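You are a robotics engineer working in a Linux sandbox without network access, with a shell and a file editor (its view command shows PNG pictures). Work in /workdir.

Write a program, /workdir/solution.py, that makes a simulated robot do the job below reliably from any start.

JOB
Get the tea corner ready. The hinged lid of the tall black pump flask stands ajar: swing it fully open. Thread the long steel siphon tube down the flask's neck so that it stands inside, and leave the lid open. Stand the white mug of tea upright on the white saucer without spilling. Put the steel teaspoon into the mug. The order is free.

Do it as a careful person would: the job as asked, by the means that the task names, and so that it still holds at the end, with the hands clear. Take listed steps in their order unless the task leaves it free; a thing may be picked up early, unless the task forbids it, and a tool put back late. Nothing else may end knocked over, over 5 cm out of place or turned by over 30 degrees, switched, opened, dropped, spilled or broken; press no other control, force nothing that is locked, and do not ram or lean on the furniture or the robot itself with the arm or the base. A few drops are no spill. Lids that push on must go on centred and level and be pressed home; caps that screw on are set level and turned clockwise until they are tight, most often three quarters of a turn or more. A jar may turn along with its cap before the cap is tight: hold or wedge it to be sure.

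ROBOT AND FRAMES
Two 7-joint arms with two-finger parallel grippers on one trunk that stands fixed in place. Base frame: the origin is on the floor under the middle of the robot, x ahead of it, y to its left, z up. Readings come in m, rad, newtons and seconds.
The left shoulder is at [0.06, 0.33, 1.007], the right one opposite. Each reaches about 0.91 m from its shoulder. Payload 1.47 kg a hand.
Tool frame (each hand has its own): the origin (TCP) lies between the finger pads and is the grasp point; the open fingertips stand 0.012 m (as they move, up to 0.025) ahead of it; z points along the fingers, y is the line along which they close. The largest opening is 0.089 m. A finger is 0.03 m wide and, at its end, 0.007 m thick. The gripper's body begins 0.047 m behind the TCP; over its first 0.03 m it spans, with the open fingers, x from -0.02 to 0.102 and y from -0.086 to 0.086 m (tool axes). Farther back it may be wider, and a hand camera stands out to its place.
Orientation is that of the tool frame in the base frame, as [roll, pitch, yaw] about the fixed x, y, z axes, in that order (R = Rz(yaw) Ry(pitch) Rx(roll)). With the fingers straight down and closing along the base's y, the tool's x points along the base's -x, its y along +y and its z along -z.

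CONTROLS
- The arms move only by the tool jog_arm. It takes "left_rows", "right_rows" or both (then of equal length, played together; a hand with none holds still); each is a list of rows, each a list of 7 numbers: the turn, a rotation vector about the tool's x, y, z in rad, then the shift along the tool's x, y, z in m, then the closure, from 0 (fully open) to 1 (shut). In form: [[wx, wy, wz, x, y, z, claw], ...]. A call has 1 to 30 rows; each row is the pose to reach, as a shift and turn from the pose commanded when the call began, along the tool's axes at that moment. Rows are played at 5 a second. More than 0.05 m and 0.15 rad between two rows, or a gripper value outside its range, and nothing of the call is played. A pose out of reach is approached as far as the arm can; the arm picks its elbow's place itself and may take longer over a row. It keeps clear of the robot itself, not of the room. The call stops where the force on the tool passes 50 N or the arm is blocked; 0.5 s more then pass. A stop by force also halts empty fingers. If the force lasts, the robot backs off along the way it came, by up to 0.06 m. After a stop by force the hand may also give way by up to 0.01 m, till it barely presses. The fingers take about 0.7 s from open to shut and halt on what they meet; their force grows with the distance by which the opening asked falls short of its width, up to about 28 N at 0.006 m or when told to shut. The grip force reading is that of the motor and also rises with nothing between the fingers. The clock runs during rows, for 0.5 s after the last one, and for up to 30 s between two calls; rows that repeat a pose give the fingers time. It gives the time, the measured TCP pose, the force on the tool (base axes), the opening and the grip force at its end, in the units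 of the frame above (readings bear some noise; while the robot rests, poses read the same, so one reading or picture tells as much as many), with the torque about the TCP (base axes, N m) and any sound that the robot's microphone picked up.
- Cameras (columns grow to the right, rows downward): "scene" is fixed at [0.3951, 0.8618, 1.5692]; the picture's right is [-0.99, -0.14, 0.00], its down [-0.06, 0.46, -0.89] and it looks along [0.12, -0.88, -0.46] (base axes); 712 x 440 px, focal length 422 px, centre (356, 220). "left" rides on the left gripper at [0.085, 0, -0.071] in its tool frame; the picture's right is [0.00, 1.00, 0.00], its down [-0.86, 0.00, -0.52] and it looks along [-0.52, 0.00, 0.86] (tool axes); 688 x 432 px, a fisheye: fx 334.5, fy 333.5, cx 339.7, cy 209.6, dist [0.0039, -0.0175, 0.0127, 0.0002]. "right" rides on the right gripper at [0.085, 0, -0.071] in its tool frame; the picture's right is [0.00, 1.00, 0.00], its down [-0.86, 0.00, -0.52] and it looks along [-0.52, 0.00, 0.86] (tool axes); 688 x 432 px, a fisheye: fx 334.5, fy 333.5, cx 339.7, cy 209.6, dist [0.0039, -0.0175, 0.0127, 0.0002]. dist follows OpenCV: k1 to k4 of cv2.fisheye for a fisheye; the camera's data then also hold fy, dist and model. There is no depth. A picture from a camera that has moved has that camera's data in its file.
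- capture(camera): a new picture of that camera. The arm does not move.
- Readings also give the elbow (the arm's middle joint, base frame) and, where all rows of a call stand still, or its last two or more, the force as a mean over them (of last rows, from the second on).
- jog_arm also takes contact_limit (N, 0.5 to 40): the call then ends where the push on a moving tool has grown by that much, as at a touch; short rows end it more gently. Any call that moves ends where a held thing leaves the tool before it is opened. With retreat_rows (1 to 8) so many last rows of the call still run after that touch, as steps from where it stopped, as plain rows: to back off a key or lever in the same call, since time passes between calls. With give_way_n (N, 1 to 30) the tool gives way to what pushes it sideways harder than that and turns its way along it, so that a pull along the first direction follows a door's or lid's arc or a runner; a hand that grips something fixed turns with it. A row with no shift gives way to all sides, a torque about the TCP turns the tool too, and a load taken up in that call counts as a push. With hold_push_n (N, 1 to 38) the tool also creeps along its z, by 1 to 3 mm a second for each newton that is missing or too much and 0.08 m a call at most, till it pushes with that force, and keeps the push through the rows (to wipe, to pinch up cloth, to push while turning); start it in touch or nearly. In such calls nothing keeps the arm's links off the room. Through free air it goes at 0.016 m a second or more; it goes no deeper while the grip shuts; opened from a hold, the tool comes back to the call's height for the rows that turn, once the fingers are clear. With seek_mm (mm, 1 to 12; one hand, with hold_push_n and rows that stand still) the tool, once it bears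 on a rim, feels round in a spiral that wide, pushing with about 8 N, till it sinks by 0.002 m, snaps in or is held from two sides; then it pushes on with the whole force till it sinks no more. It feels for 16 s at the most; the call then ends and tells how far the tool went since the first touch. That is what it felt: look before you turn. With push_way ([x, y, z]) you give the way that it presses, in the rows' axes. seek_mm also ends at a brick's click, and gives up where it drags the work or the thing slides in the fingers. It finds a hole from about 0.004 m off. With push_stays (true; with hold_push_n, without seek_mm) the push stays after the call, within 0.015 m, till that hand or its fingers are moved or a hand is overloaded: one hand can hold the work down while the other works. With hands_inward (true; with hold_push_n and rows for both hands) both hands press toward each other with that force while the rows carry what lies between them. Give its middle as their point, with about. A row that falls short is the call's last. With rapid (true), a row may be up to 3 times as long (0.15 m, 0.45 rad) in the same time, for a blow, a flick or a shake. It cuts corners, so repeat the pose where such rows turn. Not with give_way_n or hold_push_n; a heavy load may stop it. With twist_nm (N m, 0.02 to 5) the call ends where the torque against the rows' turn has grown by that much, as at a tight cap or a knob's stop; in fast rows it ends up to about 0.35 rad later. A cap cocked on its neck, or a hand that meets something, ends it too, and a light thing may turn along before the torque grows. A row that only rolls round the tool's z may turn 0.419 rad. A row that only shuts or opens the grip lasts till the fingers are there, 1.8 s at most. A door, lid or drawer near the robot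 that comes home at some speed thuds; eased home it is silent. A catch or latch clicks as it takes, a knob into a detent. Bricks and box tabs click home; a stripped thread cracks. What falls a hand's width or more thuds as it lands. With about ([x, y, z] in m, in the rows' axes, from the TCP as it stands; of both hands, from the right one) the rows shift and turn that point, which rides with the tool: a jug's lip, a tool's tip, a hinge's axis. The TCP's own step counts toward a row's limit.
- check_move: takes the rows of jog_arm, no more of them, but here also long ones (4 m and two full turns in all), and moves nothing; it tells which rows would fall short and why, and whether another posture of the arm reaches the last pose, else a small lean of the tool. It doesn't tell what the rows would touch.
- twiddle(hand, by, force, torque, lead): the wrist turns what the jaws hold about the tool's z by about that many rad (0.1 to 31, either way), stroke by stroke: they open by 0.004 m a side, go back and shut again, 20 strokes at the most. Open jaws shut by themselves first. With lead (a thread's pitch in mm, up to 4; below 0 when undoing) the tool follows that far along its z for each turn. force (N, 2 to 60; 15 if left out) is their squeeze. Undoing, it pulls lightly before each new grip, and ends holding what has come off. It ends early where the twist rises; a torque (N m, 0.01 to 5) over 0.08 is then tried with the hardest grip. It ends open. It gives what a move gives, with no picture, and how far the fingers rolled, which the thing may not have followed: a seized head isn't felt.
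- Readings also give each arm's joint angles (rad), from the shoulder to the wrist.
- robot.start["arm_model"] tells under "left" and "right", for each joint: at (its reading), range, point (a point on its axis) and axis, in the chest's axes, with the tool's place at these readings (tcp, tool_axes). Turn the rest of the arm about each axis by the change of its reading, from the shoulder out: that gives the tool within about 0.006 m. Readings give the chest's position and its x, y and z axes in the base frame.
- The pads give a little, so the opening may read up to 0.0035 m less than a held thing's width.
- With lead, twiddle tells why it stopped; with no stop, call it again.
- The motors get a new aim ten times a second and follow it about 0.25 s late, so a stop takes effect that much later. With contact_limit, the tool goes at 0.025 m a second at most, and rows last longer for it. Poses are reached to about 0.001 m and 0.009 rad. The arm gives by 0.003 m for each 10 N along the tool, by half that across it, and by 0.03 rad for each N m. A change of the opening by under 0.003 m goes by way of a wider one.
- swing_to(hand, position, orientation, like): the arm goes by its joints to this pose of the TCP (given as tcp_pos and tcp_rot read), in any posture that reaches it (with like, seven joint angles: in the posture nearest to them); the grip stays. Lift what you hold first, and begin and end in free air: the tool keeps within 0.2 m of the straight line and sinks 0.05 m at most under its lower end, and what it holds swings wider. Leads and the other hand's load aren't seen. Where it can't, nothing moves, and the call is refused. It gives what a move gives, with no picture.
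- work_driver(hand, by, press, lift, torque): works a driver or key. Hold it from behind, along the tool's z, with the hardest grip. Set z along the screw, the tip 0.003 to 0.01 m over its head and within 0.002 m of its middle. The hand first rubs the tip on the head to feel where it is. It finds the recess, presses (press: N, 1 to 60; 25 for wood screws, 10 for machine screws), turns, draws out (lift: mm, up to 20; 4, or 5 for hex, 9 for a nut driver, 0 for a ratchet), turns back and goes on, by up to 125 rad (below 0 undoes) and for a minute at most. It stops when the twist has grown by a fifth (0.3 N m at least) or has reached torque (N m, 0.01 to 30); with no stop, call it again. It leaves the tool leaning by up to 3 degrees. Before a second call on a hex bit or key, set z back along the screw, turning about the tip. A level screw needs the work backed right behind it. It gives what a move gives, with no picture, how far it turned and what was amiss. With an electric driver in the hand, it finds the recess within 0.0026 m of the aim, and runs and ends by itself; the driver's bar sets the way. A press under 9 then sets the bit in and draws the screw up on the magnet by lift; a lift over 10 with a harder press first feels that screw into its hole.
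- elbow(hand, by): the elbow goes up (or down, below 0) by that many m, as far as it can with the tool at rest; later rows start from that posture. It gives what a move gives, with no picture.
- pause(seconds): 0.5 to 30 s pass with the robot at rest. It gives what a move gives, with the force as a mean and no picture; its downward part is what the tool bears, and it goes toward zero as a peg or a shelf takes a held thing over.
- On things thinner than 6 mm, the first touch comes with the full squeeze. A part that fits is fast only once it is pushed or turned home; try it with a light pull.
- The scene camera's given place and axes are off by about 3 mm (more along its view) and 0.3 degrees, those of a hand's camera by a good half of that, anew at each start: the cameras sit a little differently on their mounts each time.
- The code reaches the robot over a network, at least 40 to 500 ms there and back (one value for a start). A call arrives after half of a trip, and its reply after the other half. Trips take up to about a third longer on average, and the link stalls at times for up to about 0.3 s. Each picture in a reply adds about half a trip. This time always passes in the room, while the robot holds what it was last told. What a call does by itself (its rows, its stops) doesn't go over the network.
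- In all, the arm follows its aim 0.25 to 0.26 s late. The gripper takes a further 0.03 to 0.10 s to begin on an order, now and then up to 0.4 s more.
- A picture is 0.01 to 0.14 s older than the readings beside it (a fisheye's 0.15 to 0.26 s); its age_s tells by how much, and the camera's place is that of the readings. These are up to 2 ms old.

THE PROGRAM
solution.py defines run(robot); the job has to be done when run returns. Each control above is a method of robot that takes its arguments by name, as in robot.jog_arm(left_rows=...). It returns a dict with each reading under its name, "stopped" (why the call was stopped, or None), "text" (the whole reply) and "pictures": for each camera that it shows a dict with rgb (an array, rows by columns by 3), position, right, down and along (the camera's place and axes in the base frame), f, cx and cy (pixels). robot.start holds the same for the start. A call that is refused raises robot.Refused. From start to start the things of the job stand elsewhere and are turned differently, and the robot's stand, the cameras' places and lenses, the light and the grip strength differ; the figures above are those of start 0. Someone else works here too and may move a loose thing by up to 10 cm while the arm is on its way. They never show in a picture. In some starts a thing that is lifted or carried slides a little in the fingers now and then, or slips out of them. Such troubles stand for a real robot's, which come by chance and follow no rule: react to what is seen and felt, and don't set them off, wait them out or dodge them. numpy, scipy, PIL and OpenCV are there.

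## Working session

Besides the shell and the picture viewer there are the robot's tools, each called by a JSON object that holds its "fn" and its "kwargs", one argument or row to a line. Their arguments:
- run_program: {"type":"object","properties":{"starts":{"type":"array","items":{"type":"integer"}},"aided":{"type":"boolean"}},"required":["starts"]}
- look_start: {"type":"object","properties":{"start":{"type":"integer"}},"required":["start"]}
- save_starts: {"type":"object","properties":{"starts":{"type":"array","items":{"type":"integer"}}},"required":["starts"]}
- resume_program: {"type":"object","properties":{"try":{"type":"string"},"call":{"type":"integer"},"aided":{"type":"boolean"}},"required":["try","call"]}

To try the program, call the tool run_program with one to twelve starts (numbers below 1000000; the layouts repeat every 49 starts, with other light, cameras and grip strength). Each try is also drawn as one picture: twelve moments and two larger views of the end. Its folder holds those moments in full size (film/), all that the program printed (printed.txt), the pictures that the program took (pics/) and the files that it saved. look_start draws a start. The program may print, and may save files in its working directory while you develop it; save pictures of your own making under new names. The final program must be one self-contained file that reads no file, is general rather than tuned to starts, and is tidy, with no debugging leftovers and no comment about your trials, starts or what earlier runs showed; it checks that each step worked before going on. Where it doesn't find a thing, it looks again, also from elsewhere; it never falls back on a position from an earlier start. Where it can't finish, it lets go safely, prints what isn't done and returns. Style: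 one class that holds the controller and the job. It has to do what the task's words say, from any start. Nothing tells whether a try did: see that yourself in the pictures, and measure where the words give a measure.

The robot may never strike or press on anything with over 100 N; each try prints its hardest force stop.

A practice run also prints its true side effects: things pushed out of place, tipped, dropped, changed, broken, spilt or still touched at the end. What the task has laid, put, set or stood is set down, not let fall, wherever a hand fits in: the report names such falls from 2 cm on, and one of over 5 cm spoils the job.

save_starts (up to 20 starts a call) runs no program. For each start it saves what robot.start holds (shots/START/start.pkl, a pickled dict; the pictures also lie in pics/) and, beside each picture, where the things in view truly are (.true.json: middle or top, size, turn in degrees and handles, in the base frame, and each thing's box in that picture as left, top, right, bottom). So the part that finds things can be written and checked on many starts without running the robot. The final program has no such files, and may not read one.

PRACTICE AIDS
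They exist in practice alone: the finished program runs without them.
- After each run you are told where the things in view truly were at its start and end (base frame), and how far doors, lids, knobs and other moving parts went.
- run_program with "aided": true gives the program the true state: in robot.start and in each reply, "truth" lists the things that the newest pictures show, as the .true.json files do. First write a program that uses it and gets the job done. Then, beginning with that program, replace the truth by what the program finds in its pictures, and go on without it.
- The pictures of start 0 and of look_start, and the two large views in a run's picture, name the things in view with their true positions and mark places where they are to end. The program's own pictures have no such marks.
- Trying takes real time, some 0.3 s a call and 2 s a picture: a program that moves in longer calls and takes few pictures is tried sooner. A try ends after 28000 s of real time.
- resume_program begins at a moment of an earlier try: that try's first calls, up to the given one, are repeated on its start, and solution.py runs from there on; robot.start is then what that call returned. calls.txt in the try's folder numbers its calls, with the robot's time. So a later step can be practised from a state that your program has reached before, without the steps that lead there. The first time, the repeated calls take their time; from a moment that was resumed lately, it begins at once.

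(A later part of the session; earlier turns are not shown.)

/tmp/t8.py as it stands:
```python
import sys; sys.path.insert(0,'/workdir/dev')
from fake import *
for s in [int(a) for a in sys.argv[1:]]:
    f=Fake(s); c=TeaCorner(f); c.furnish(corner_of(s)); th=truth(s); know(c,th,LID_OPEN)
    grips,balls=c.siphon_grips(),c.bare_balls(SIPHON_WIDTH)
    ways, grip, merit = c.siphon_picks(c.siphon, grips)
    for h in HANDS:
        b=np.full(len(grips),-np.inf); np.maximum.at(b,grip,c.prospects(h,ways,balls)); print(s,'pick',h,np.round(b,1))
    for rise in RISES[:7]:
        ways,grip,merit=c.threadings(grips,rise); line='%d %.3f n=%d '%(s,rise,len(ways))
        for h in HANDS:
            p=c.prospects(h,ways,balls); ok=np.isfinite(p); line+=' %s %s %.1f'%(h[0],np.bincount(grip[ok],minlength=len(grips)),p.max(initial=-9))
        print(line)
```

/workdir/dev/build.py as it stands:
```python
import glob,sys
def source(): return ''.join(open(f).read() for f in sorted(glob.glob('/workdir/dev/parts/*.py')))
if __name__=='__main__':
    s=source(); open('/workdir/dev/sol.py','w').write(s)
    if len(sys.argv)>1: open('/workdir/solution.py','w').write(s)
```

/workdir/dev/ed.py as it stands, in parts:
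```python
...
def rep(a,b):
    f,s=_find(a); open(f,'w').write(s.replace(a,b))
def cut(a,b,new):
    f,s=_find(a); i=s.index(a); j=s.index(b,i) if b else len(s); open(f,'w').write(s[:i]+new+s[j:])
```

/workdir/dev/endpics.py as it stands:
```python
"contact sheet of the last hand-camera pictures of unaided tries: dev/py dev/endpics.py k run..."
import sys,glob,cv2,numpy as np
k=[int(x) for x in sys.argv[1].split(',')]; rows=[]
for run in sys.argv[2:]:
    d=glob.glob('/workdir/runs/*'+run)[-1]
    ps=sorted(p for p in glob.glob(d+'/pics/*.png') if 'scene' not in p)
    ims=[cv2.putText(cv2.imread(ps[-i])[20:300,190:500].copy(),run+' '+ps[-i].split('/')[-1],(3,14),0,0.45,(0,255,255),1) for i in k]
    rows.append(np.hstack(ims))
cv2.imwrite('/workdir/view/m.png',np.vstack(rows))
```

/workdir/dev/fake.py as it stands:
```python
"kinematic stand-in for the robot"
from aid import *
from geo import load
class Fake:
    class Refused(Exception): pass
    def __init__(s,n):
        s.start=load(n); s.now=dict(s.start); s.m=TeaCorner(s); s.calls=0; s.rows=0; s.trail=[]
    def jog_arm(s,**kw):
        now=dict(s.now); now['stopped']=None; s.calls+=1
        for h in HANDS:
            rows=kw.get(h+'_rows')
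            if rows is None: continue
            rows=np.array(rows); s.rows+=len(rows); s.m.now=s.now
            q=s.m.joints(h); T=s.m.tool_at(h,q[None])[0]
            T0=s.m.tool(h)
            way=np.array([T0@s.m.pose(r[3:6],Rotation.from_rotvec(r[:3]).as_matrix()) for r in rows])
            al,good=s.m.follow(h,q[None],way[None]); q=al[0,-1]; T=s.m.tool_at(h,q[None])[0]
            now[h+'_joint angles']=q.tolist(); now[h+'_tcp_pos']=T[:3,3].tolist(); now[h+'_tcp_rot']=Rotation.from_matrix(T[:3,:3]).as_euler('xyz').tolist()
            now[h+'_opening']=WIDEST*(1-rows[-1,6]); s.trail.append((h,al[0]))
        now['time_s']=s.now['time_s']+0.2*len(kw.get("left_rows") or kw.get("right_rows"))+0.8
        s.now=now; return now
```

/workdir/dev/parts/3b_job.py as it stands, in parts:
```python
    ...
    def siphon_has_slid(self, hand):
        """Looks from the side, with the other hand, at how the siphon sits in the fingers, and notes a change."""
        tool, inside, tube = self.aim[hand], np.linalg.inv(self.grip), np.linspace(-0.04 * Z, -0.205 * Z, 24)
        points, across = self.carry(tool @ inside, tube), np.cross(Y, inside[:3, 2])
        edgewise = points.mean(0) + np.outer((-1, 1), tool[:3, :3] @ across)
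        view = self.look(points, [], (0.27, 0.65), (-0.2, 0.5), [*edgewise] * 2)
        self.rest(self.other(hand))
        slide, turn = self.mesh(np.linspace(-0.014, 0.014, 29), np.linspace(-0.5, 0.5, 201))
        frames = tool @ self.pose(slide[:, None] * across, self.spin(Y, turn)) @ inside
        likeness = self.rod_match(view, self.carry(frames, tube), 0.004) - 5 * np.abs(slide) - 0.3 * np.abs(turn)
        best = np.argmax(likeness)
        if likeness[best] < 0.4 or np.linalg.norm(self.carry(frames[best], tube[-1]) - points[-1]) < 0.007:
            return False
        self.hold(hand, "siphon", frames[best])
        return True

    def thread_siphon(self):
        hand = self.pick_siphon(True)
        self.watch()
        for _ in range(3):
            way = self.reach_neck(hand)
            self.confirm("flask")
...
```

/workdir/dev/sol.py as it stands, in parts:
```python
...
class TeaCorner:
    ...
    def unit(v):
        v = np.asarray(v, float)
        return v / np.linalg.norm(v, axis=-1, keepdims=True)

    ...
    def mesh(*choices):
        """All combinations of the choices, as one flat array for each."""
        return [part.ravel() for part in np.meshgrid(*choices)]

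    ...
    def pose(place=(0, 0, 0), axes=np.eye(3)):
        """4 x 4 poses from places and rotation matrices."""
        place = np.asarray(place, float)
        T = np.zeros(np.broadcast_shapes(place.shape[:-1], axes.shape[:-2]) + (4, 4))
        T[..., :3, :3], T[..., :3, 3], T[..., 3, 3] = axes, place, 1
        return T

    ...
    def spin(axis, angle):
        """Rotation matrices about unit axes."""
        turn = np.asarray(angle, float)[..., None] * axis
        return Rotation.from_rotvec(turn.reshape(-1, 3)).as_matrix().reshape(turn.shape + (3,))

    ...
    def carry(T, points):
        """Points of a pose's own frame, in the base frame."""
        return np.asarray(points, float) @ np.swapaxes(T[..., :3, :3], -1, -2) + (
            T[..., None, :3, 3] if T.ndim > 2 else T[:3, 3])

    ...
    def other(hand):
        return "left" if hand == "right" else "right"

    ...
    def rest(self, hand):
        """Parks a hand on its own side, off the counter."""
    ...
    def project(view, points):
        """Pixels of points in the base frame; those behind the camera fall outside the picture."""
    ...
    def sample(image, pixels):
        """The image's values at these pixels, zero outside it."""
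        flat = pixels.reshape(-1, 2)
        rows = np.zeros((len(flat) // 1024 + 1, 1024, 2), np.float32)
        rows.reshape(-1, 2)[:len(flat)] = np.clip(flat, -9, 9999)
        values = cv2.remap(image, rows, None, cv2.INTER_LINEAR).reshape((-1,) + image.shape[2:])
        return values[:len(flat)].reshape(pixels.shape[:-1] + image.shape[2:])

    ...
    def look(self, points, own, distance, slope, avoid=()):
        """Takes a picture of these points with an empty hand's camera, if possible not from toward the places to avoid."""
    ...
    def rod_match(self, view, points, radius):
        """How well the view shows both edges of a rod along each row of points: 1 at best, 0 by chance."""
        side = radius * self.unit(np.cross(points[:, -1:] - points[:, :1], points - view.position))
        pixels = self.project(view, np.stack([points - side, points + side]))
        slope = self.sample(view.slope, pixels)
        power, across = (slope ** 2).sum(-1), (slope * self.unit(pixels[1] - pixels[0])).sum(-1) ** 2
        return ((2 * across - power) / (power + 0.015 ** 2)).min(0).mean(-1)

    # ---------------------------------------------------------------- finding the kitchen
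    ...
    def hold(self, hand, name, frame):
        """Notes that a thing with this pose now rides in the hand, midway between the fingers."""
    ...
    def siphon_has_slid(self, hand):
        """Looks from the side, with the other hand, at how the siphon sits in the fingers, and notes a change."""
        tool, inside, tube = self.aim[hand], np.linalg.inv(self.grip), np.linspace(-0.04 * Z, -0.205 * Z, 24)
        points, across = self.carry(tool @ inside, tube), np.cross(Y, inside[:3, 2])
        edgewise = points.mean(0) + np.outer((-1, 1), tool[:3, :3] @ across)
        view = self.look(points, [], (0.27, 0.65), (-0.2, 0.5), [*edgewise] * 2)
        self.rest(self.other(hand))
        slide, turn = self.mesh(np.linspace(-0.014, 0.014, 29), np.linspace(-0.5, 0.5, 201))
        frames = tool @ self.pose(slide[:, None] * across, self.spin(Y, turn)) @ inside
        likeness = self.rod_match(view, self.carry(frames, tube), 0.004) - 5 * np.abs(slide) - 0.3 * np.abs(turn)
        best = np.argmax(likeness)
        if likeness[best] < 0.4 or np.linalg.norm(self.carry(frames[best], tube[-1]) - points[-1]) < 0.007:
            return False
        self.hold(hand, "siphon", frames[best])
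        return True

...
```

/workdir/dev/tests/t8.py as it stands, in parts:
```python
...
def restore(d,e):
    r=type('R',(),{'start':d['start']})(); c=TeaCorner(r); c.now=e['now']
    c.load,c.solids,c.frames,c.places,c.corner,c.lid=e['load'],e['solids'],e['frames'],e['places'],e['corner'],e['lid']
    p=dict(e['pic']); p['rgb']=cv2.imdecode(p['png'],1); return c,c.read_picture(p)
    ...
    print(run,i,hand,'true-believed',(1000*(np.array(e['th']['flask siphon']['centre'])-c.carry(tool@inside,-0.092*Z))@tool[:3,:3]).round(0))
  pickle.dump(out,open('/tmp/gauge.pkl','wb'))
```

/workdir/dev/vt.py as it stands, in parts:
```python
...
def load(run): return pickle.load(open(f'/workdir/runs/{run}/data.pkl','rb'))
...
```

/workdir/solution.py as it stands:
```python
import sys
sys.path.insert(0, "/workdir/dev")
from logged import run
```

```bash
cd /workdir && cat > /tmp/q2.py <<'E'
import sys; sys.path.insert(0,'/workdir/dev/tests')
from t8 import *
ims=[]
def rod(c,view,points,radius,mode):
    side = radius * c.unit(np.cross(points[:, -1:] - points[:, :1], points - view.position))
    pixels = c.project(view, np.stack([points - side, points + side]))
    slope = c.sample(view.slope, pixels)
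    power, across = (slope ** 2).sum(-1), (slope * c.unit(pixels[1] - pixels[0])).sum(-1) ** 2
    v=((2 * across - power) / (power + 0.015 ** 2))
    if mode==0: return v.min(0).mean(-1)
    if mode==1: return v.mean(0).mean(-1)
    s=(slope * c.unit(pixels[1] - pixels[0])).sum(-1); s=s/np.sqrt(power+0.015**2)
    if mode==2: return (np.abs(s[0]-s[1])/2*np.clip(v.mean(0)+0.5,0,1)).mean(-1)
    if mode==3: return np.abs(((s[0]-s[1])/2).mean(-1))
for run,i,tool,inside,true,seen,e,d in pickle.load(open('/tmp/gauge.pkl','rb')):
    c,view=restore(d,e); tube=np.linspace(-0.04 * Z, -0.205 * Z, 48); across=np.cross(Y, inside[:3, 2])
    slide, turn = c.mesh(np.linspace(-0.014, 0.014, 29), np.linspace(-0.6, 0.6, 241))
    frames = tool @ c.pose(slide[:, None] * across, c.spin(Y, turn)) @ inside
    s='%-14s %2d off %2.0f |'%(run,i,1000*np.linalg.norm(true-c.carry(tool@inside,-0.092*Z)))
    for mode in range(4):
        like=rod(c,view,c.carry(frames,tube),0.004,mode)- 5 * np.abs(slide) - 0.3 * np.abs(turn); b=np.argmax(like)
        s+=' %3.0f %4.0f l%.2f e%2.0f |'%(slide[b]*1000,np.degrees(turn[b]),like[b],1000*np.linalg.norm(true-c.carry(frames[b],-0.092*Z)))
        if mode==0: b0=b
    print(s)
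    if np.linalg.norm(true-c.carry(tool@inside,-0.092*Z))>0.009:
        im=np.uint8(255*(view.rgb[...,::-1]/255)**0.7).copy(); m=c.project(view,c.carry(tool@inside,-0.092*Z)).astype(int)
        im=cv2.resize(im,None,fx=2,fy=2)
        for p,col in ((c.carry(tool@inside,tube[::8]),(255,0,0)),(c.carry(frames[b0],tube[::8]),(0,0,255)),(true[None],(0,255,0))):
            for u in c.project(view,p): cv2.circle(im,tuple((2*u+0.5).astype(int)),2,col,-1)
        im=cv2.getRectSubPix(im,(300,300),tuple(2.0*m)); cv2.putText(im,run,(3,14),0,0.45,(0,255,255),1); ims.append(im)
while len(ims)%4: ims.append(0*ims[0])
cv2.imwrite('/workdir/view/m.png',np.vstack([np.hstack(ims[i:i+4]) for i in range(0,len(ims),4)]))
E
dev/py /tmp/q2.py
```

```text
016_start146   18 off  2 | -14  -32 l0.05 e43 | -14  -34 l0.24 e45 |   0   10 l0.20 e17 |  -5  -34 l0.45 e53 |
016_start2     18 off  3 |   1   34 l0.34 e52 |   0   33 l0.48 e52 |   0    0 l0.48 e 3 |   0    5 l0.31 e 8 |
016_start205   15 off  3 |   9   30 l0.53 e42 |   9   29 l0.57 e42 |   8   29 l0.70 e42 |   8   29 l0.70 e42 |
016_start205   16 off 27 |   4   34 l0.56 e77 |   7  -14 l0.64 e 6 |   9  -13 l0.73 e 6 |   1   30 l0.60 e73 |
016_start205   17 off  6 |  -1   -2 l0.94 e 8 |   0   -1 l0.96 e 8 |   0   -1 l0.98 e 8 |   0   -1 l0.98 e 8 |
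016_start44    15 off  3 | -12  -27 l-0.22 e34 | -12  -27 l-0.19 e33 |   0    0 l0.01 e 3 |  11  -34 l0.23 e67 |
016_start67    21 off  7 |  -1    3 l0.63 e 7 |  -1    3 l0.73 e 7 |   6    5 l0.51 e 6 |   5    4 l0.51 e 6 |
016_start67    22 off  8 |  -1   -1 l0.61 e 8 |   0   -0 l0.77 e 7 |  -4   -1 l0.83 e 9 |  -3   -1 l0.87 e 9 |
018_start343   20 off  2 |  -2    0 l0.86 e 2 |  -1    0 l0.89 e 2 |   0    1 l0.91 e 2 |  -1    0 l0.88 e 2 |
018_start344   33 off  3 |  -3   -1 l0.43 e 3 |  -3   -1 l0.63 e 3 |   0   -1 l0.65 e 3 |   2    0 l0.61 e 4 |
018_start346   16 off  3 |   2   -1 l0.46 e 4 |   1   -1 l0.65 e 4 |   0   -1 l0.66 e 3 |   3   -1 l0.62 e 5 |
018_start347   26 off  5 |   0    2 l0.97 e 3 |   0    2 l0.98 e 3 |   0    2 l0.99 e 3 |   0    2 l0.99 e 3 |
018_start348   16 off  7 |   0    2 l0.91 e 5 |   0    2 l0.94 e 5 |   0    1 l0.96 e 5 |   0    1 l0.96 e 5 |
018_start349   18 off  8 |  -3    1 l0.82 e 8 |  -3    1 l0.88 e 8 |  -2    2 l0.93 e 8 |  -5    0 l0.84 e 8 |
018_start349   19 off  8 |   3    1 l0.53 e 8 |   0    0 l0.73 e 8 |   3    1 l0.77 e 8 |  -3    0 l0.75 e10 |
018_start351   18 off  2 |  -1    0 l0.42 e 2 |  -1    0 l0.64 e 2 |  -1    0 l0.81 e 2 |  -1    0 l0.86 e 2 |
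018_start352   22 off  4 |   1   -5 l0.81 e10 |   0   -5 l0.84 e 9 |   0   -5 l0.86 e 9 |   0   -5 l0.87 e 9 |
018_start352   23 off 11 |   0    2 l0.86 e 8 |   0    2 l0.88 e 8 |   0    3 l0.91 e 7 |   0    3 l0.92 e 7 |
018_start352   24 off  9 |   4    0 l0.78 e12 |   3   -0 l0.82 e12 |   2   -0 l0.88 e11 |   2   -1 l0.90 e11 |
018_start352   37 off  2 |   2    0 l0.90 e 3 |   2    0 l0.92 e 3 |   1   -0 l0.96 e 2 |   1   -0 l0.96 e 2 |
021_start359   17 off 25 |  10   10 l0.39 e25 |  10   10 l0.54 e25 |   9    9 l0.60 e25 |   7    8 l0.46 e25 |
022_start365   17 off 11 |  -1    6 l0.51 e 4 |  -1    6 l0.70 e 4 |   3    7 l0.74 e 4 |   3    7 l0.77 e 4 |
022_start367   19 off 12 | -11    0 l0.62 e 6 | -12    0 l0.73 e 6 |  -2    5 l0.71 e 6 |  -2    5 l0.73 e 6 |
023_start373   17 off 40 |  14  -14 l0.53 e 9 |  14  -14 l0.60 e 9 |  14  -14 l0.71 e 9 |  14  -14 l0.67 e 9 |
024_start365   17 off 32 | -14    7 l0.28 e 7 | -14    7 l0.53 e 7 | -12    8 l0.48 e 8 | -14    5 l0.41 e10 |
028_start389   17 off  9 |   4    6 l0.75 e 5 |   3    5 l0.84 e 5 |   1    4 l0.93 e 5 |   1    4 l0.93 e 5 |
030_start1024  18 off  5 |   0   -2 l0.96 e 2 |   0   -2 l0.97 e 2 |   0   -2 l0.98 e 2 |   0   -2 l0.98 e 2 |
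030_start1025  17 off 26 | -11   13 l0.28 e 7 | -11   13 l0.37 e 7 | -11   13 l0.60 e 7 |  -7   15 l0.50 e 7 |
```

View /workdir/view/m.png

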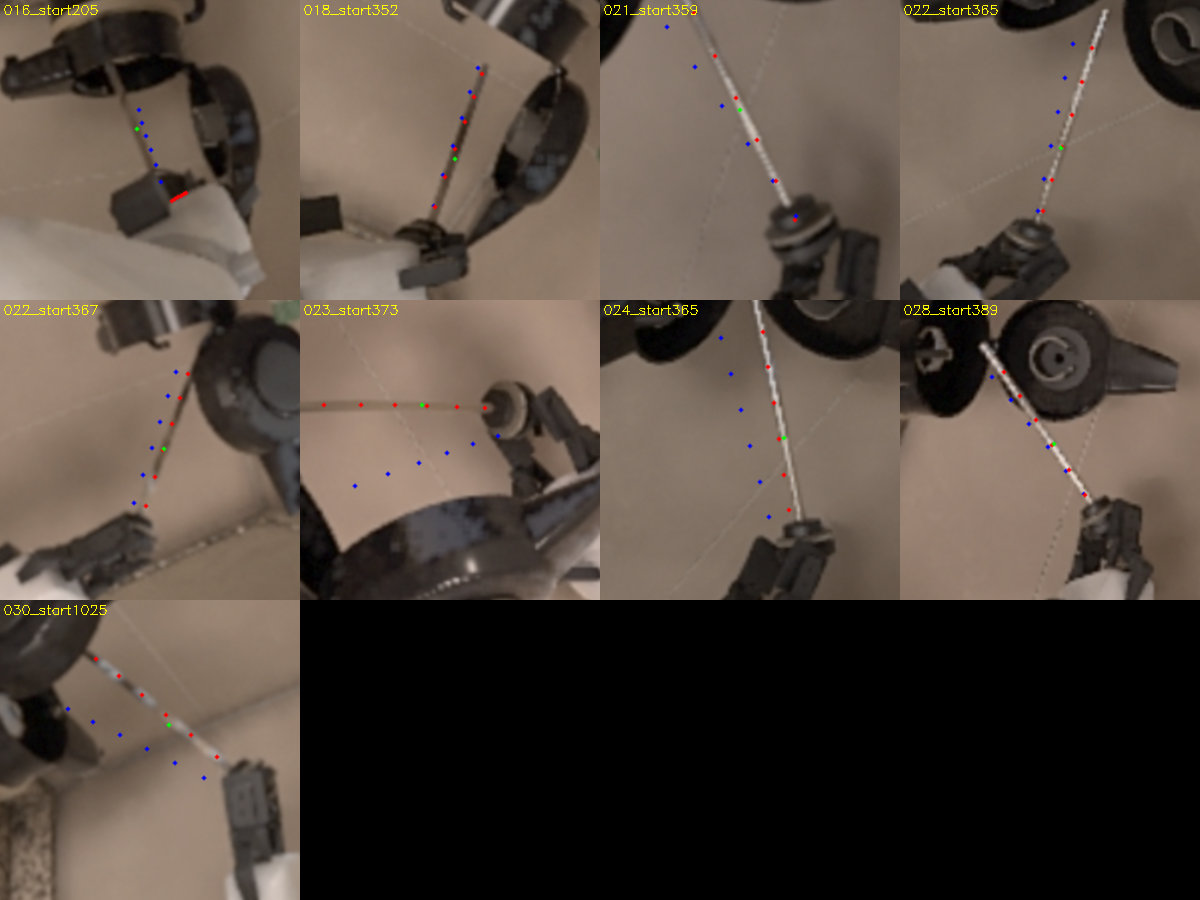

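```bash
cd /workdir && python3 - <<'E'
s=open('/tmp/q2.py').read()
s=s.replace("    if mode==3:","    if mode==4: return (-s[0]*s[1]).mean(-1)\n    if mode==5: return (((s[0]-s[1])/2)**2).mean(-1)\n    if mode==3:").replace("for mode in range(4)","for mode in (0,2,4,5)").replace("-0.6, 0.6, 241","-0.5, 0.5, 201")
s=s.replace("s+=' %3.0f %4.0f l%.2f e%2.0f |'%(slide[b]*1000,np.degrees(turn[b]),like[b],","far=np.abs(turn-turn[b])>0.2; s+=' %4.0f l%.2f r%.2f e%2.0f |'%(np.degrees(turn[b]),like[b],like[far].max(),")
open('/tmp/q2.py','w').write(s)
E
dev/py /tmp/q2.py | cut -c1-130
```

```text
016_start146   18 off  2 |   28 l-0.00 r-0.06 e49 |   10 l0.20 r0.15 e17 |    0 l0.03 r0.03 e 4 |    1 l0.14 r0.11 e 2 |
016_start2     18 off  3 |   -1 l0.18 r-0.10 e 4 |    0 l0.48 r0.18 e 3 |    0 l0.21 r0.04 e 3 |    0 l0.43 r0.13 e 3 |
016_start205   15 off  3 |   29 l0.34 r0.08 e42 |   29 l0.69 r0.10 e43 |   29 l0.58 r-0.10 e43 |   29 l0.59 r0.06 e43 |
016_start205   16 off 27 |  -13 l0.51 r0.38 e 6 |  -13 l0.73 r0.69 e 6 |  -12 l0.69 r0.66 e 6 |  -12 l0.71 r0.68 e 6 |
016_start205   17 off  6 |   -2 l0.94 r0.15 e 8 |   -1 l0.98 r0.49 e 8 |   -1 l0.96 r0.35 e 8 |   -1 l0.96 r0.40 e 8 |
016_start44    15 off  3 |  -27 l-0.22 r-0.36 e34 |    0 l0.01 r-0.04 e 3 |   -5 l-0.05 r-0.08 e 8 |    0 l0.01 r-0.05 e 3 |
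016_start67    21 off  7 |    3 l0.63 r-0.10 e 7 |    5 l0.51 r0.27 e 6 |   -5 l0.18 r0.17 e18 |    4 l0.41 r0.22 e 6 |
016_start67    22 off  8 |   -1 l0.61 r0.01 e 8 |   -1 l0.83 r0.33 e 9 |   -1 l0.77 r0.27 e 9 |   -1 l0.81 r0.35 e 9 |
018_start343   20 off  2 |    0 l0.86 r0.18 e 2 |    1 l0.91 r0.38 e 2 |    1 l0.84 r0.20 e 2 |    1 l0.88 r0.34 e 2 |
018_start344   33 off  3 |   -1 l0.43 r0.16 e 3 |   -1 l0.65 r0.23 e 3 |   -1 l0.49 r-0.04 e 4 |   -1 l0.59 r0.17 e 3 |
018_start346   16 off  3 |   -1 l0.46 r0.10 e 4 |   -1 l0.66 r0.18 e 3 |   -1 l0.49 r-0.01 e 3 |   -1 l0.63 r0.12 e 3 |
018_start347   26 off  5 |    2 l0.97 r0.13 e 3 |    2 l0.99 r0.18 e 3 |    2 l0.98 r0.03 e 3 |    2 l0.98 r0.09 e 3 |
018_start348   16 off  7 |    2 l0.91 r-0.06 e 5 |    1 l0.96 r0.23 e 5 |    2 l0.94 r0.07 e 5 |    1 l0.95 r0.15 e 5 |
018_start349   18 off  8 |    1 l0.82 r0.19 e 8 |    2 l0.93 r0.15 e 8 |    1 l0.90 r0.01 e 8 |    1 l0.91 r0.07 e 8 |
018_start349   19 off  8 |    1 l0.53 r0.49 e 8 |    1 l0.77 r0.19 e 8 |    1 l0.64 r0.00 e 8 |    1 l0.69 r0.10 e 8 |
018_start351   18 off  2 |    0 l0.42 r0.04 e 2 |    0 l0.81 r0.18 e 2 |    0 l0.75 r0.03 e 2 |    0 l0.77 r0.12 e 2 |
018_start352   22 off  4 |   -5 l0.81 r0.07 e10 |   -5 l0.86 r0.42 e 9 |   -5 l0.84 r0.21 e10 |   -5 l0.85 r0.33 e 9 |
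018_start352   23 off 11 |    2 l0.86 r0.32 e 8 |    3 l0.91 r0.31 e 7 |    3 l0.90 r0.18 e 7 |    3 l0.90 r0.23 e 7 |
018_start352   24 off  9 |    0 l0.78 r0.38 e12 |   -0 l0.88 r0.43 e11 |   -1 l0.87 r0.22 e11 |    0 l0.87 r0.36 e11 |
018_start352   37 off  2 |    0 l0.90 r0.19 e 3 |   -0 l0.96 r0.33 e 2 |    0 l0.94 r0.16 e 3 |    0 l0.94 r0.23 e 3 |
021_start359   17 off 25 |   10 l0.39 r-0.05 e25 |    9 l0.60 r0.24 e25 |   10 l0.54 r0.05 e25 |   10 l0.56 r0.17 e25 |
022_start365   17 off 11 |    6 l0.51 r-0.16 e 4 |    7 l0.74 r0.16 e 4 |    7 l0.66 r-0.03 e 4 |    7 l0.68 r0.09 e 4 |
022_start367   19 off 12 |    0 l0.62 r0.06 e 6 |    5 l0.71 r0.18 e 6 |    5 l0.58 r0.04 e 6 |    5 l0.67 r0.12 e 6 |
023_start373   17 off 40 |  -14 l0.53 r-0.16 e 9 |  -14 l0.71 r0.25 e 9 |  -14 l0.65 r0.16 e 9 |  -14 l0.66 r0.21 e 9 |
024_start365   17 off 32 |    7 l0.28 r-0.09 e 7 |    8 l0.48 r0.18 e 8 |   10 l0.20 r-0.04 e10 |    8 l0.37 r0.09 e 8 |
028_start389   17 off  9 |    6 l0.75 r-0.04 e 5 |    4 l0.93 r0.28 e 5 |    5 l0.89 r0.09 e 5 |    5 l0.89 r0.25 e 5 |
030_start1024  18 off  5 |   -2 l0.96 r0.10 e 2 |   -2 l0.98 r0.27 e 2 |   -2 l0.97 r0.09 e 2 |   -2 l0.97 r0.18 e 2 |
030_start1025  17 off 26 |   13 l0.28 r-0.01 e 7 |   13 l0.60 r0.20 e 7 |   13 l0.58 r0.08 e 7 |   13 l0.58 r0.17 e 7 |
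```

```bash
cd /workdir && cat > /tmp/e4.py <<'E'
from ed import *
rep('''along each row of points: 1 at best, 0 by chance."""''','''along each row of points: 1 at best."""''')
rep('''        power, across = (slope ** 2).sum(-1), (slope * self.unit(pixels[1] - pixels[0])).sum(-1) ** 2
        return ((2 * across - power) / (power + 0.015 ** 2)).min(0).mean(-1)
''','''        across = (slope * self.unit(pixels[1] - pixels[0])).sum(-1) / np.sqrt((slope ** 2).sum(-1) + 0.015 ** 2)
        return (((across[0] - across[1]) / 2) ** 2).mean(-1)
''')
cut('''        edgewise = points.mean(0)''','''        self.hold(hand, "siphon", frames[best])''','''        slide, turn = self.mesh(np.linspace(-0.014, 0.014, 29), np.linspace(-0.5, 0.5, 201))
        frames = tool @ self.pose(slide[:, None] * across, self.spin(Y, turn)) @ inside
        tubes, avoid, best = self.carry(frames, tube), [*points.mean(0) + np.outer((-1, 1), tool[:3, :3] @ across)] * 2, None
        for _ in range(2):
            view = self.look(points, [], (0.27, 0.65), (-0.2, 0.5), avoid)
            likeness = self.rod_match(view, tubes, 0.004) - 5 * np.abs(slide) - 0.3 * np.abs(turn)
            if likeness.max() > 0.33:
                best = np.argmax(likeness)
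                break
            avoid.append(view.position)
        self.rest(self.other(hand))
        if best is None or np.linalg.norm(tubes[best, -1] - points[-1]) < 0.007:
            return False
''')
E
cat dev/ed.py; dev/py /tmp/e4.py; grep -n -A24 "def siphon_has_slid" dev/parts/3b_job.py; grep -H "ease thread_siphon" runs/02*/log.txt runs/03*/log.txt | sed 's/<attempt<work//; s/log.txt//; s/runs.//; s/ease thread_siphon//'
```

```text
"tiny editor for the parts"
import glob
def _find(a):
    hits=[f for f in glob.glob('/workdir/dev/parts/*.py') if a in open(f).read()]
    assert len(hits)==1 and open(hits[0]).read().count(a)==1,(a,hits)
    return hits[0],open(hits[0]).read()
def rep(a,b):
    f,s=_find(a); open(f,'w').write(s.replace(a,b))
def cut(a,b,new):
    f,s=_find(a); i=s.index(a); j=s.index(b,i) if b else len(s); open(f,'w').write(s[:i]+new+s[j:])
230:    def siphon_has_slid(self, hand):
231-        """Looks from the side, with the other hand, at how the siphon sits in the fingers, and notes a change."""
232-        tool, inside, tube = self.aim[hand], np.linalg.inv(self.grip), np.linspace(-0.04 * Z, -0.205 * Z, 24)
233-        points, across = self.carry(tool @ inside, tube), np.cross(Y, inside[:3, 2])
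234-        slide, turn = self.mesh(np.linspace(-0.014, 0.014, 29), np.linspace(-0.5, 0.5, 201))
235-        frames = tool @ self.pose(slide[:, None] * across, self.spin(Y, turn)) @ inside
236-        tubes, avoid, best = self.carry(frames, tube), [*points.mean(0) + np.outer((-1, 1), tool[:3, :3] @ across)] * 2, None
237-        for _ in range(2):
238-            view = self.look(points, [], (0.27, 0.65), (-0.2, 0.5), avoid)
239-            likeness = self.rod_match(view, tubes, 0.004) - 5 * np.abs(slide) - 0.3 * np.abs(turn)
240-            if likeness.max() > 0.33:
241-                best = np.argmax(likeness)
242-                break
243-            avoid.append(view.position)
244-        self.rest(self.other(hand))
245-        if best is None or np.linalg.norm(tubes[best, -1] - points[-1]) < 0.007:
246-            return False
247-        self.hold(hand, "siphon", frames[best])
248-        return True
249-
250-    def thread_siphon(self):
251-        hand = self.pick_siphon(True)
252-        self.watch()
253-        for _ in range(3):
254-            way = self.reach_neck(hand)
021_start359/:  144 45    right short 0.192 [1.9, 1.7, 0.1]
021_start359/:  178 55    right short 0.012 [1.2, 0.6, 0.5]
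022_start363/:  211 75    right short 0.005 [-0.3, 0.9, 1.7]
022_start365/:  128 44    right short 0.187 [-0.7, -0.6, -0.4]
022_start365/:  161 54    right short 0.007 [-0.2, 0.7, 0.3]
022_start367/:  138 47    right short 0.183 [-0.7, 0.1, -0.2]
022_start367/:  161 55    right short 0.041 [0.5, 0.3, -0.4]
023_start371/:  160 50    right short 0.005 [-0.6, -0.1, 1.1]
023_start373/:  152 45    right short 0.106 [-1.2, 0.2, -0.7]
023_start375/:  144 45    right short 0.001 [0.0, 0.5, -0.2]
024_start365/:  128 44    right short 0.183 [-1.1, -0.9, 1.7]
024_start365/:  230 79    right short 0.001 [0.5, -0.2, 0.8]
024_start373/:  145 46    right short 0.003 [-0.6, -1.0, 0.0]
028_start385/:  137 44    right short 0.005 [1.1, 1.2, -0.5]
028_start389/:  132 45    right short 0.184 [-1.1, 1.0, 1.3]
030_start1017/:  168 52    left short 0.009 [-0.5, 1.1, -0.2]
030_start1024/:  160 50    right short 0.135 [-0.8, 0.4, 0.1]
030_start1025/:  147 45    right short 0.129 [-0.1, -0.9, 0.6]
```

```bash
cd /workdir && cat > /tmp/e5.py <<'E'
from ed import *
rep('''        tubes, avoid, best = self.carry(frames, tube), [*points.mean(0) + np.outer((-1, 1), tool[:3, :3] @ across)] * 2, None
''','''        edgewise = points.mean(0) + np.outer((-1, 1), tool[:3, :3] @ across)
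        tubes, avoid, best = self.carry(frames, tube), [*edgewise] * 2, None
''')
E
dev/py /tmp/e5.py; python3 dev/build.py; python3 -c "import ast;ast.parse(open('/workdir/dev/sol.py').read())"
```

```text
(no output)
```

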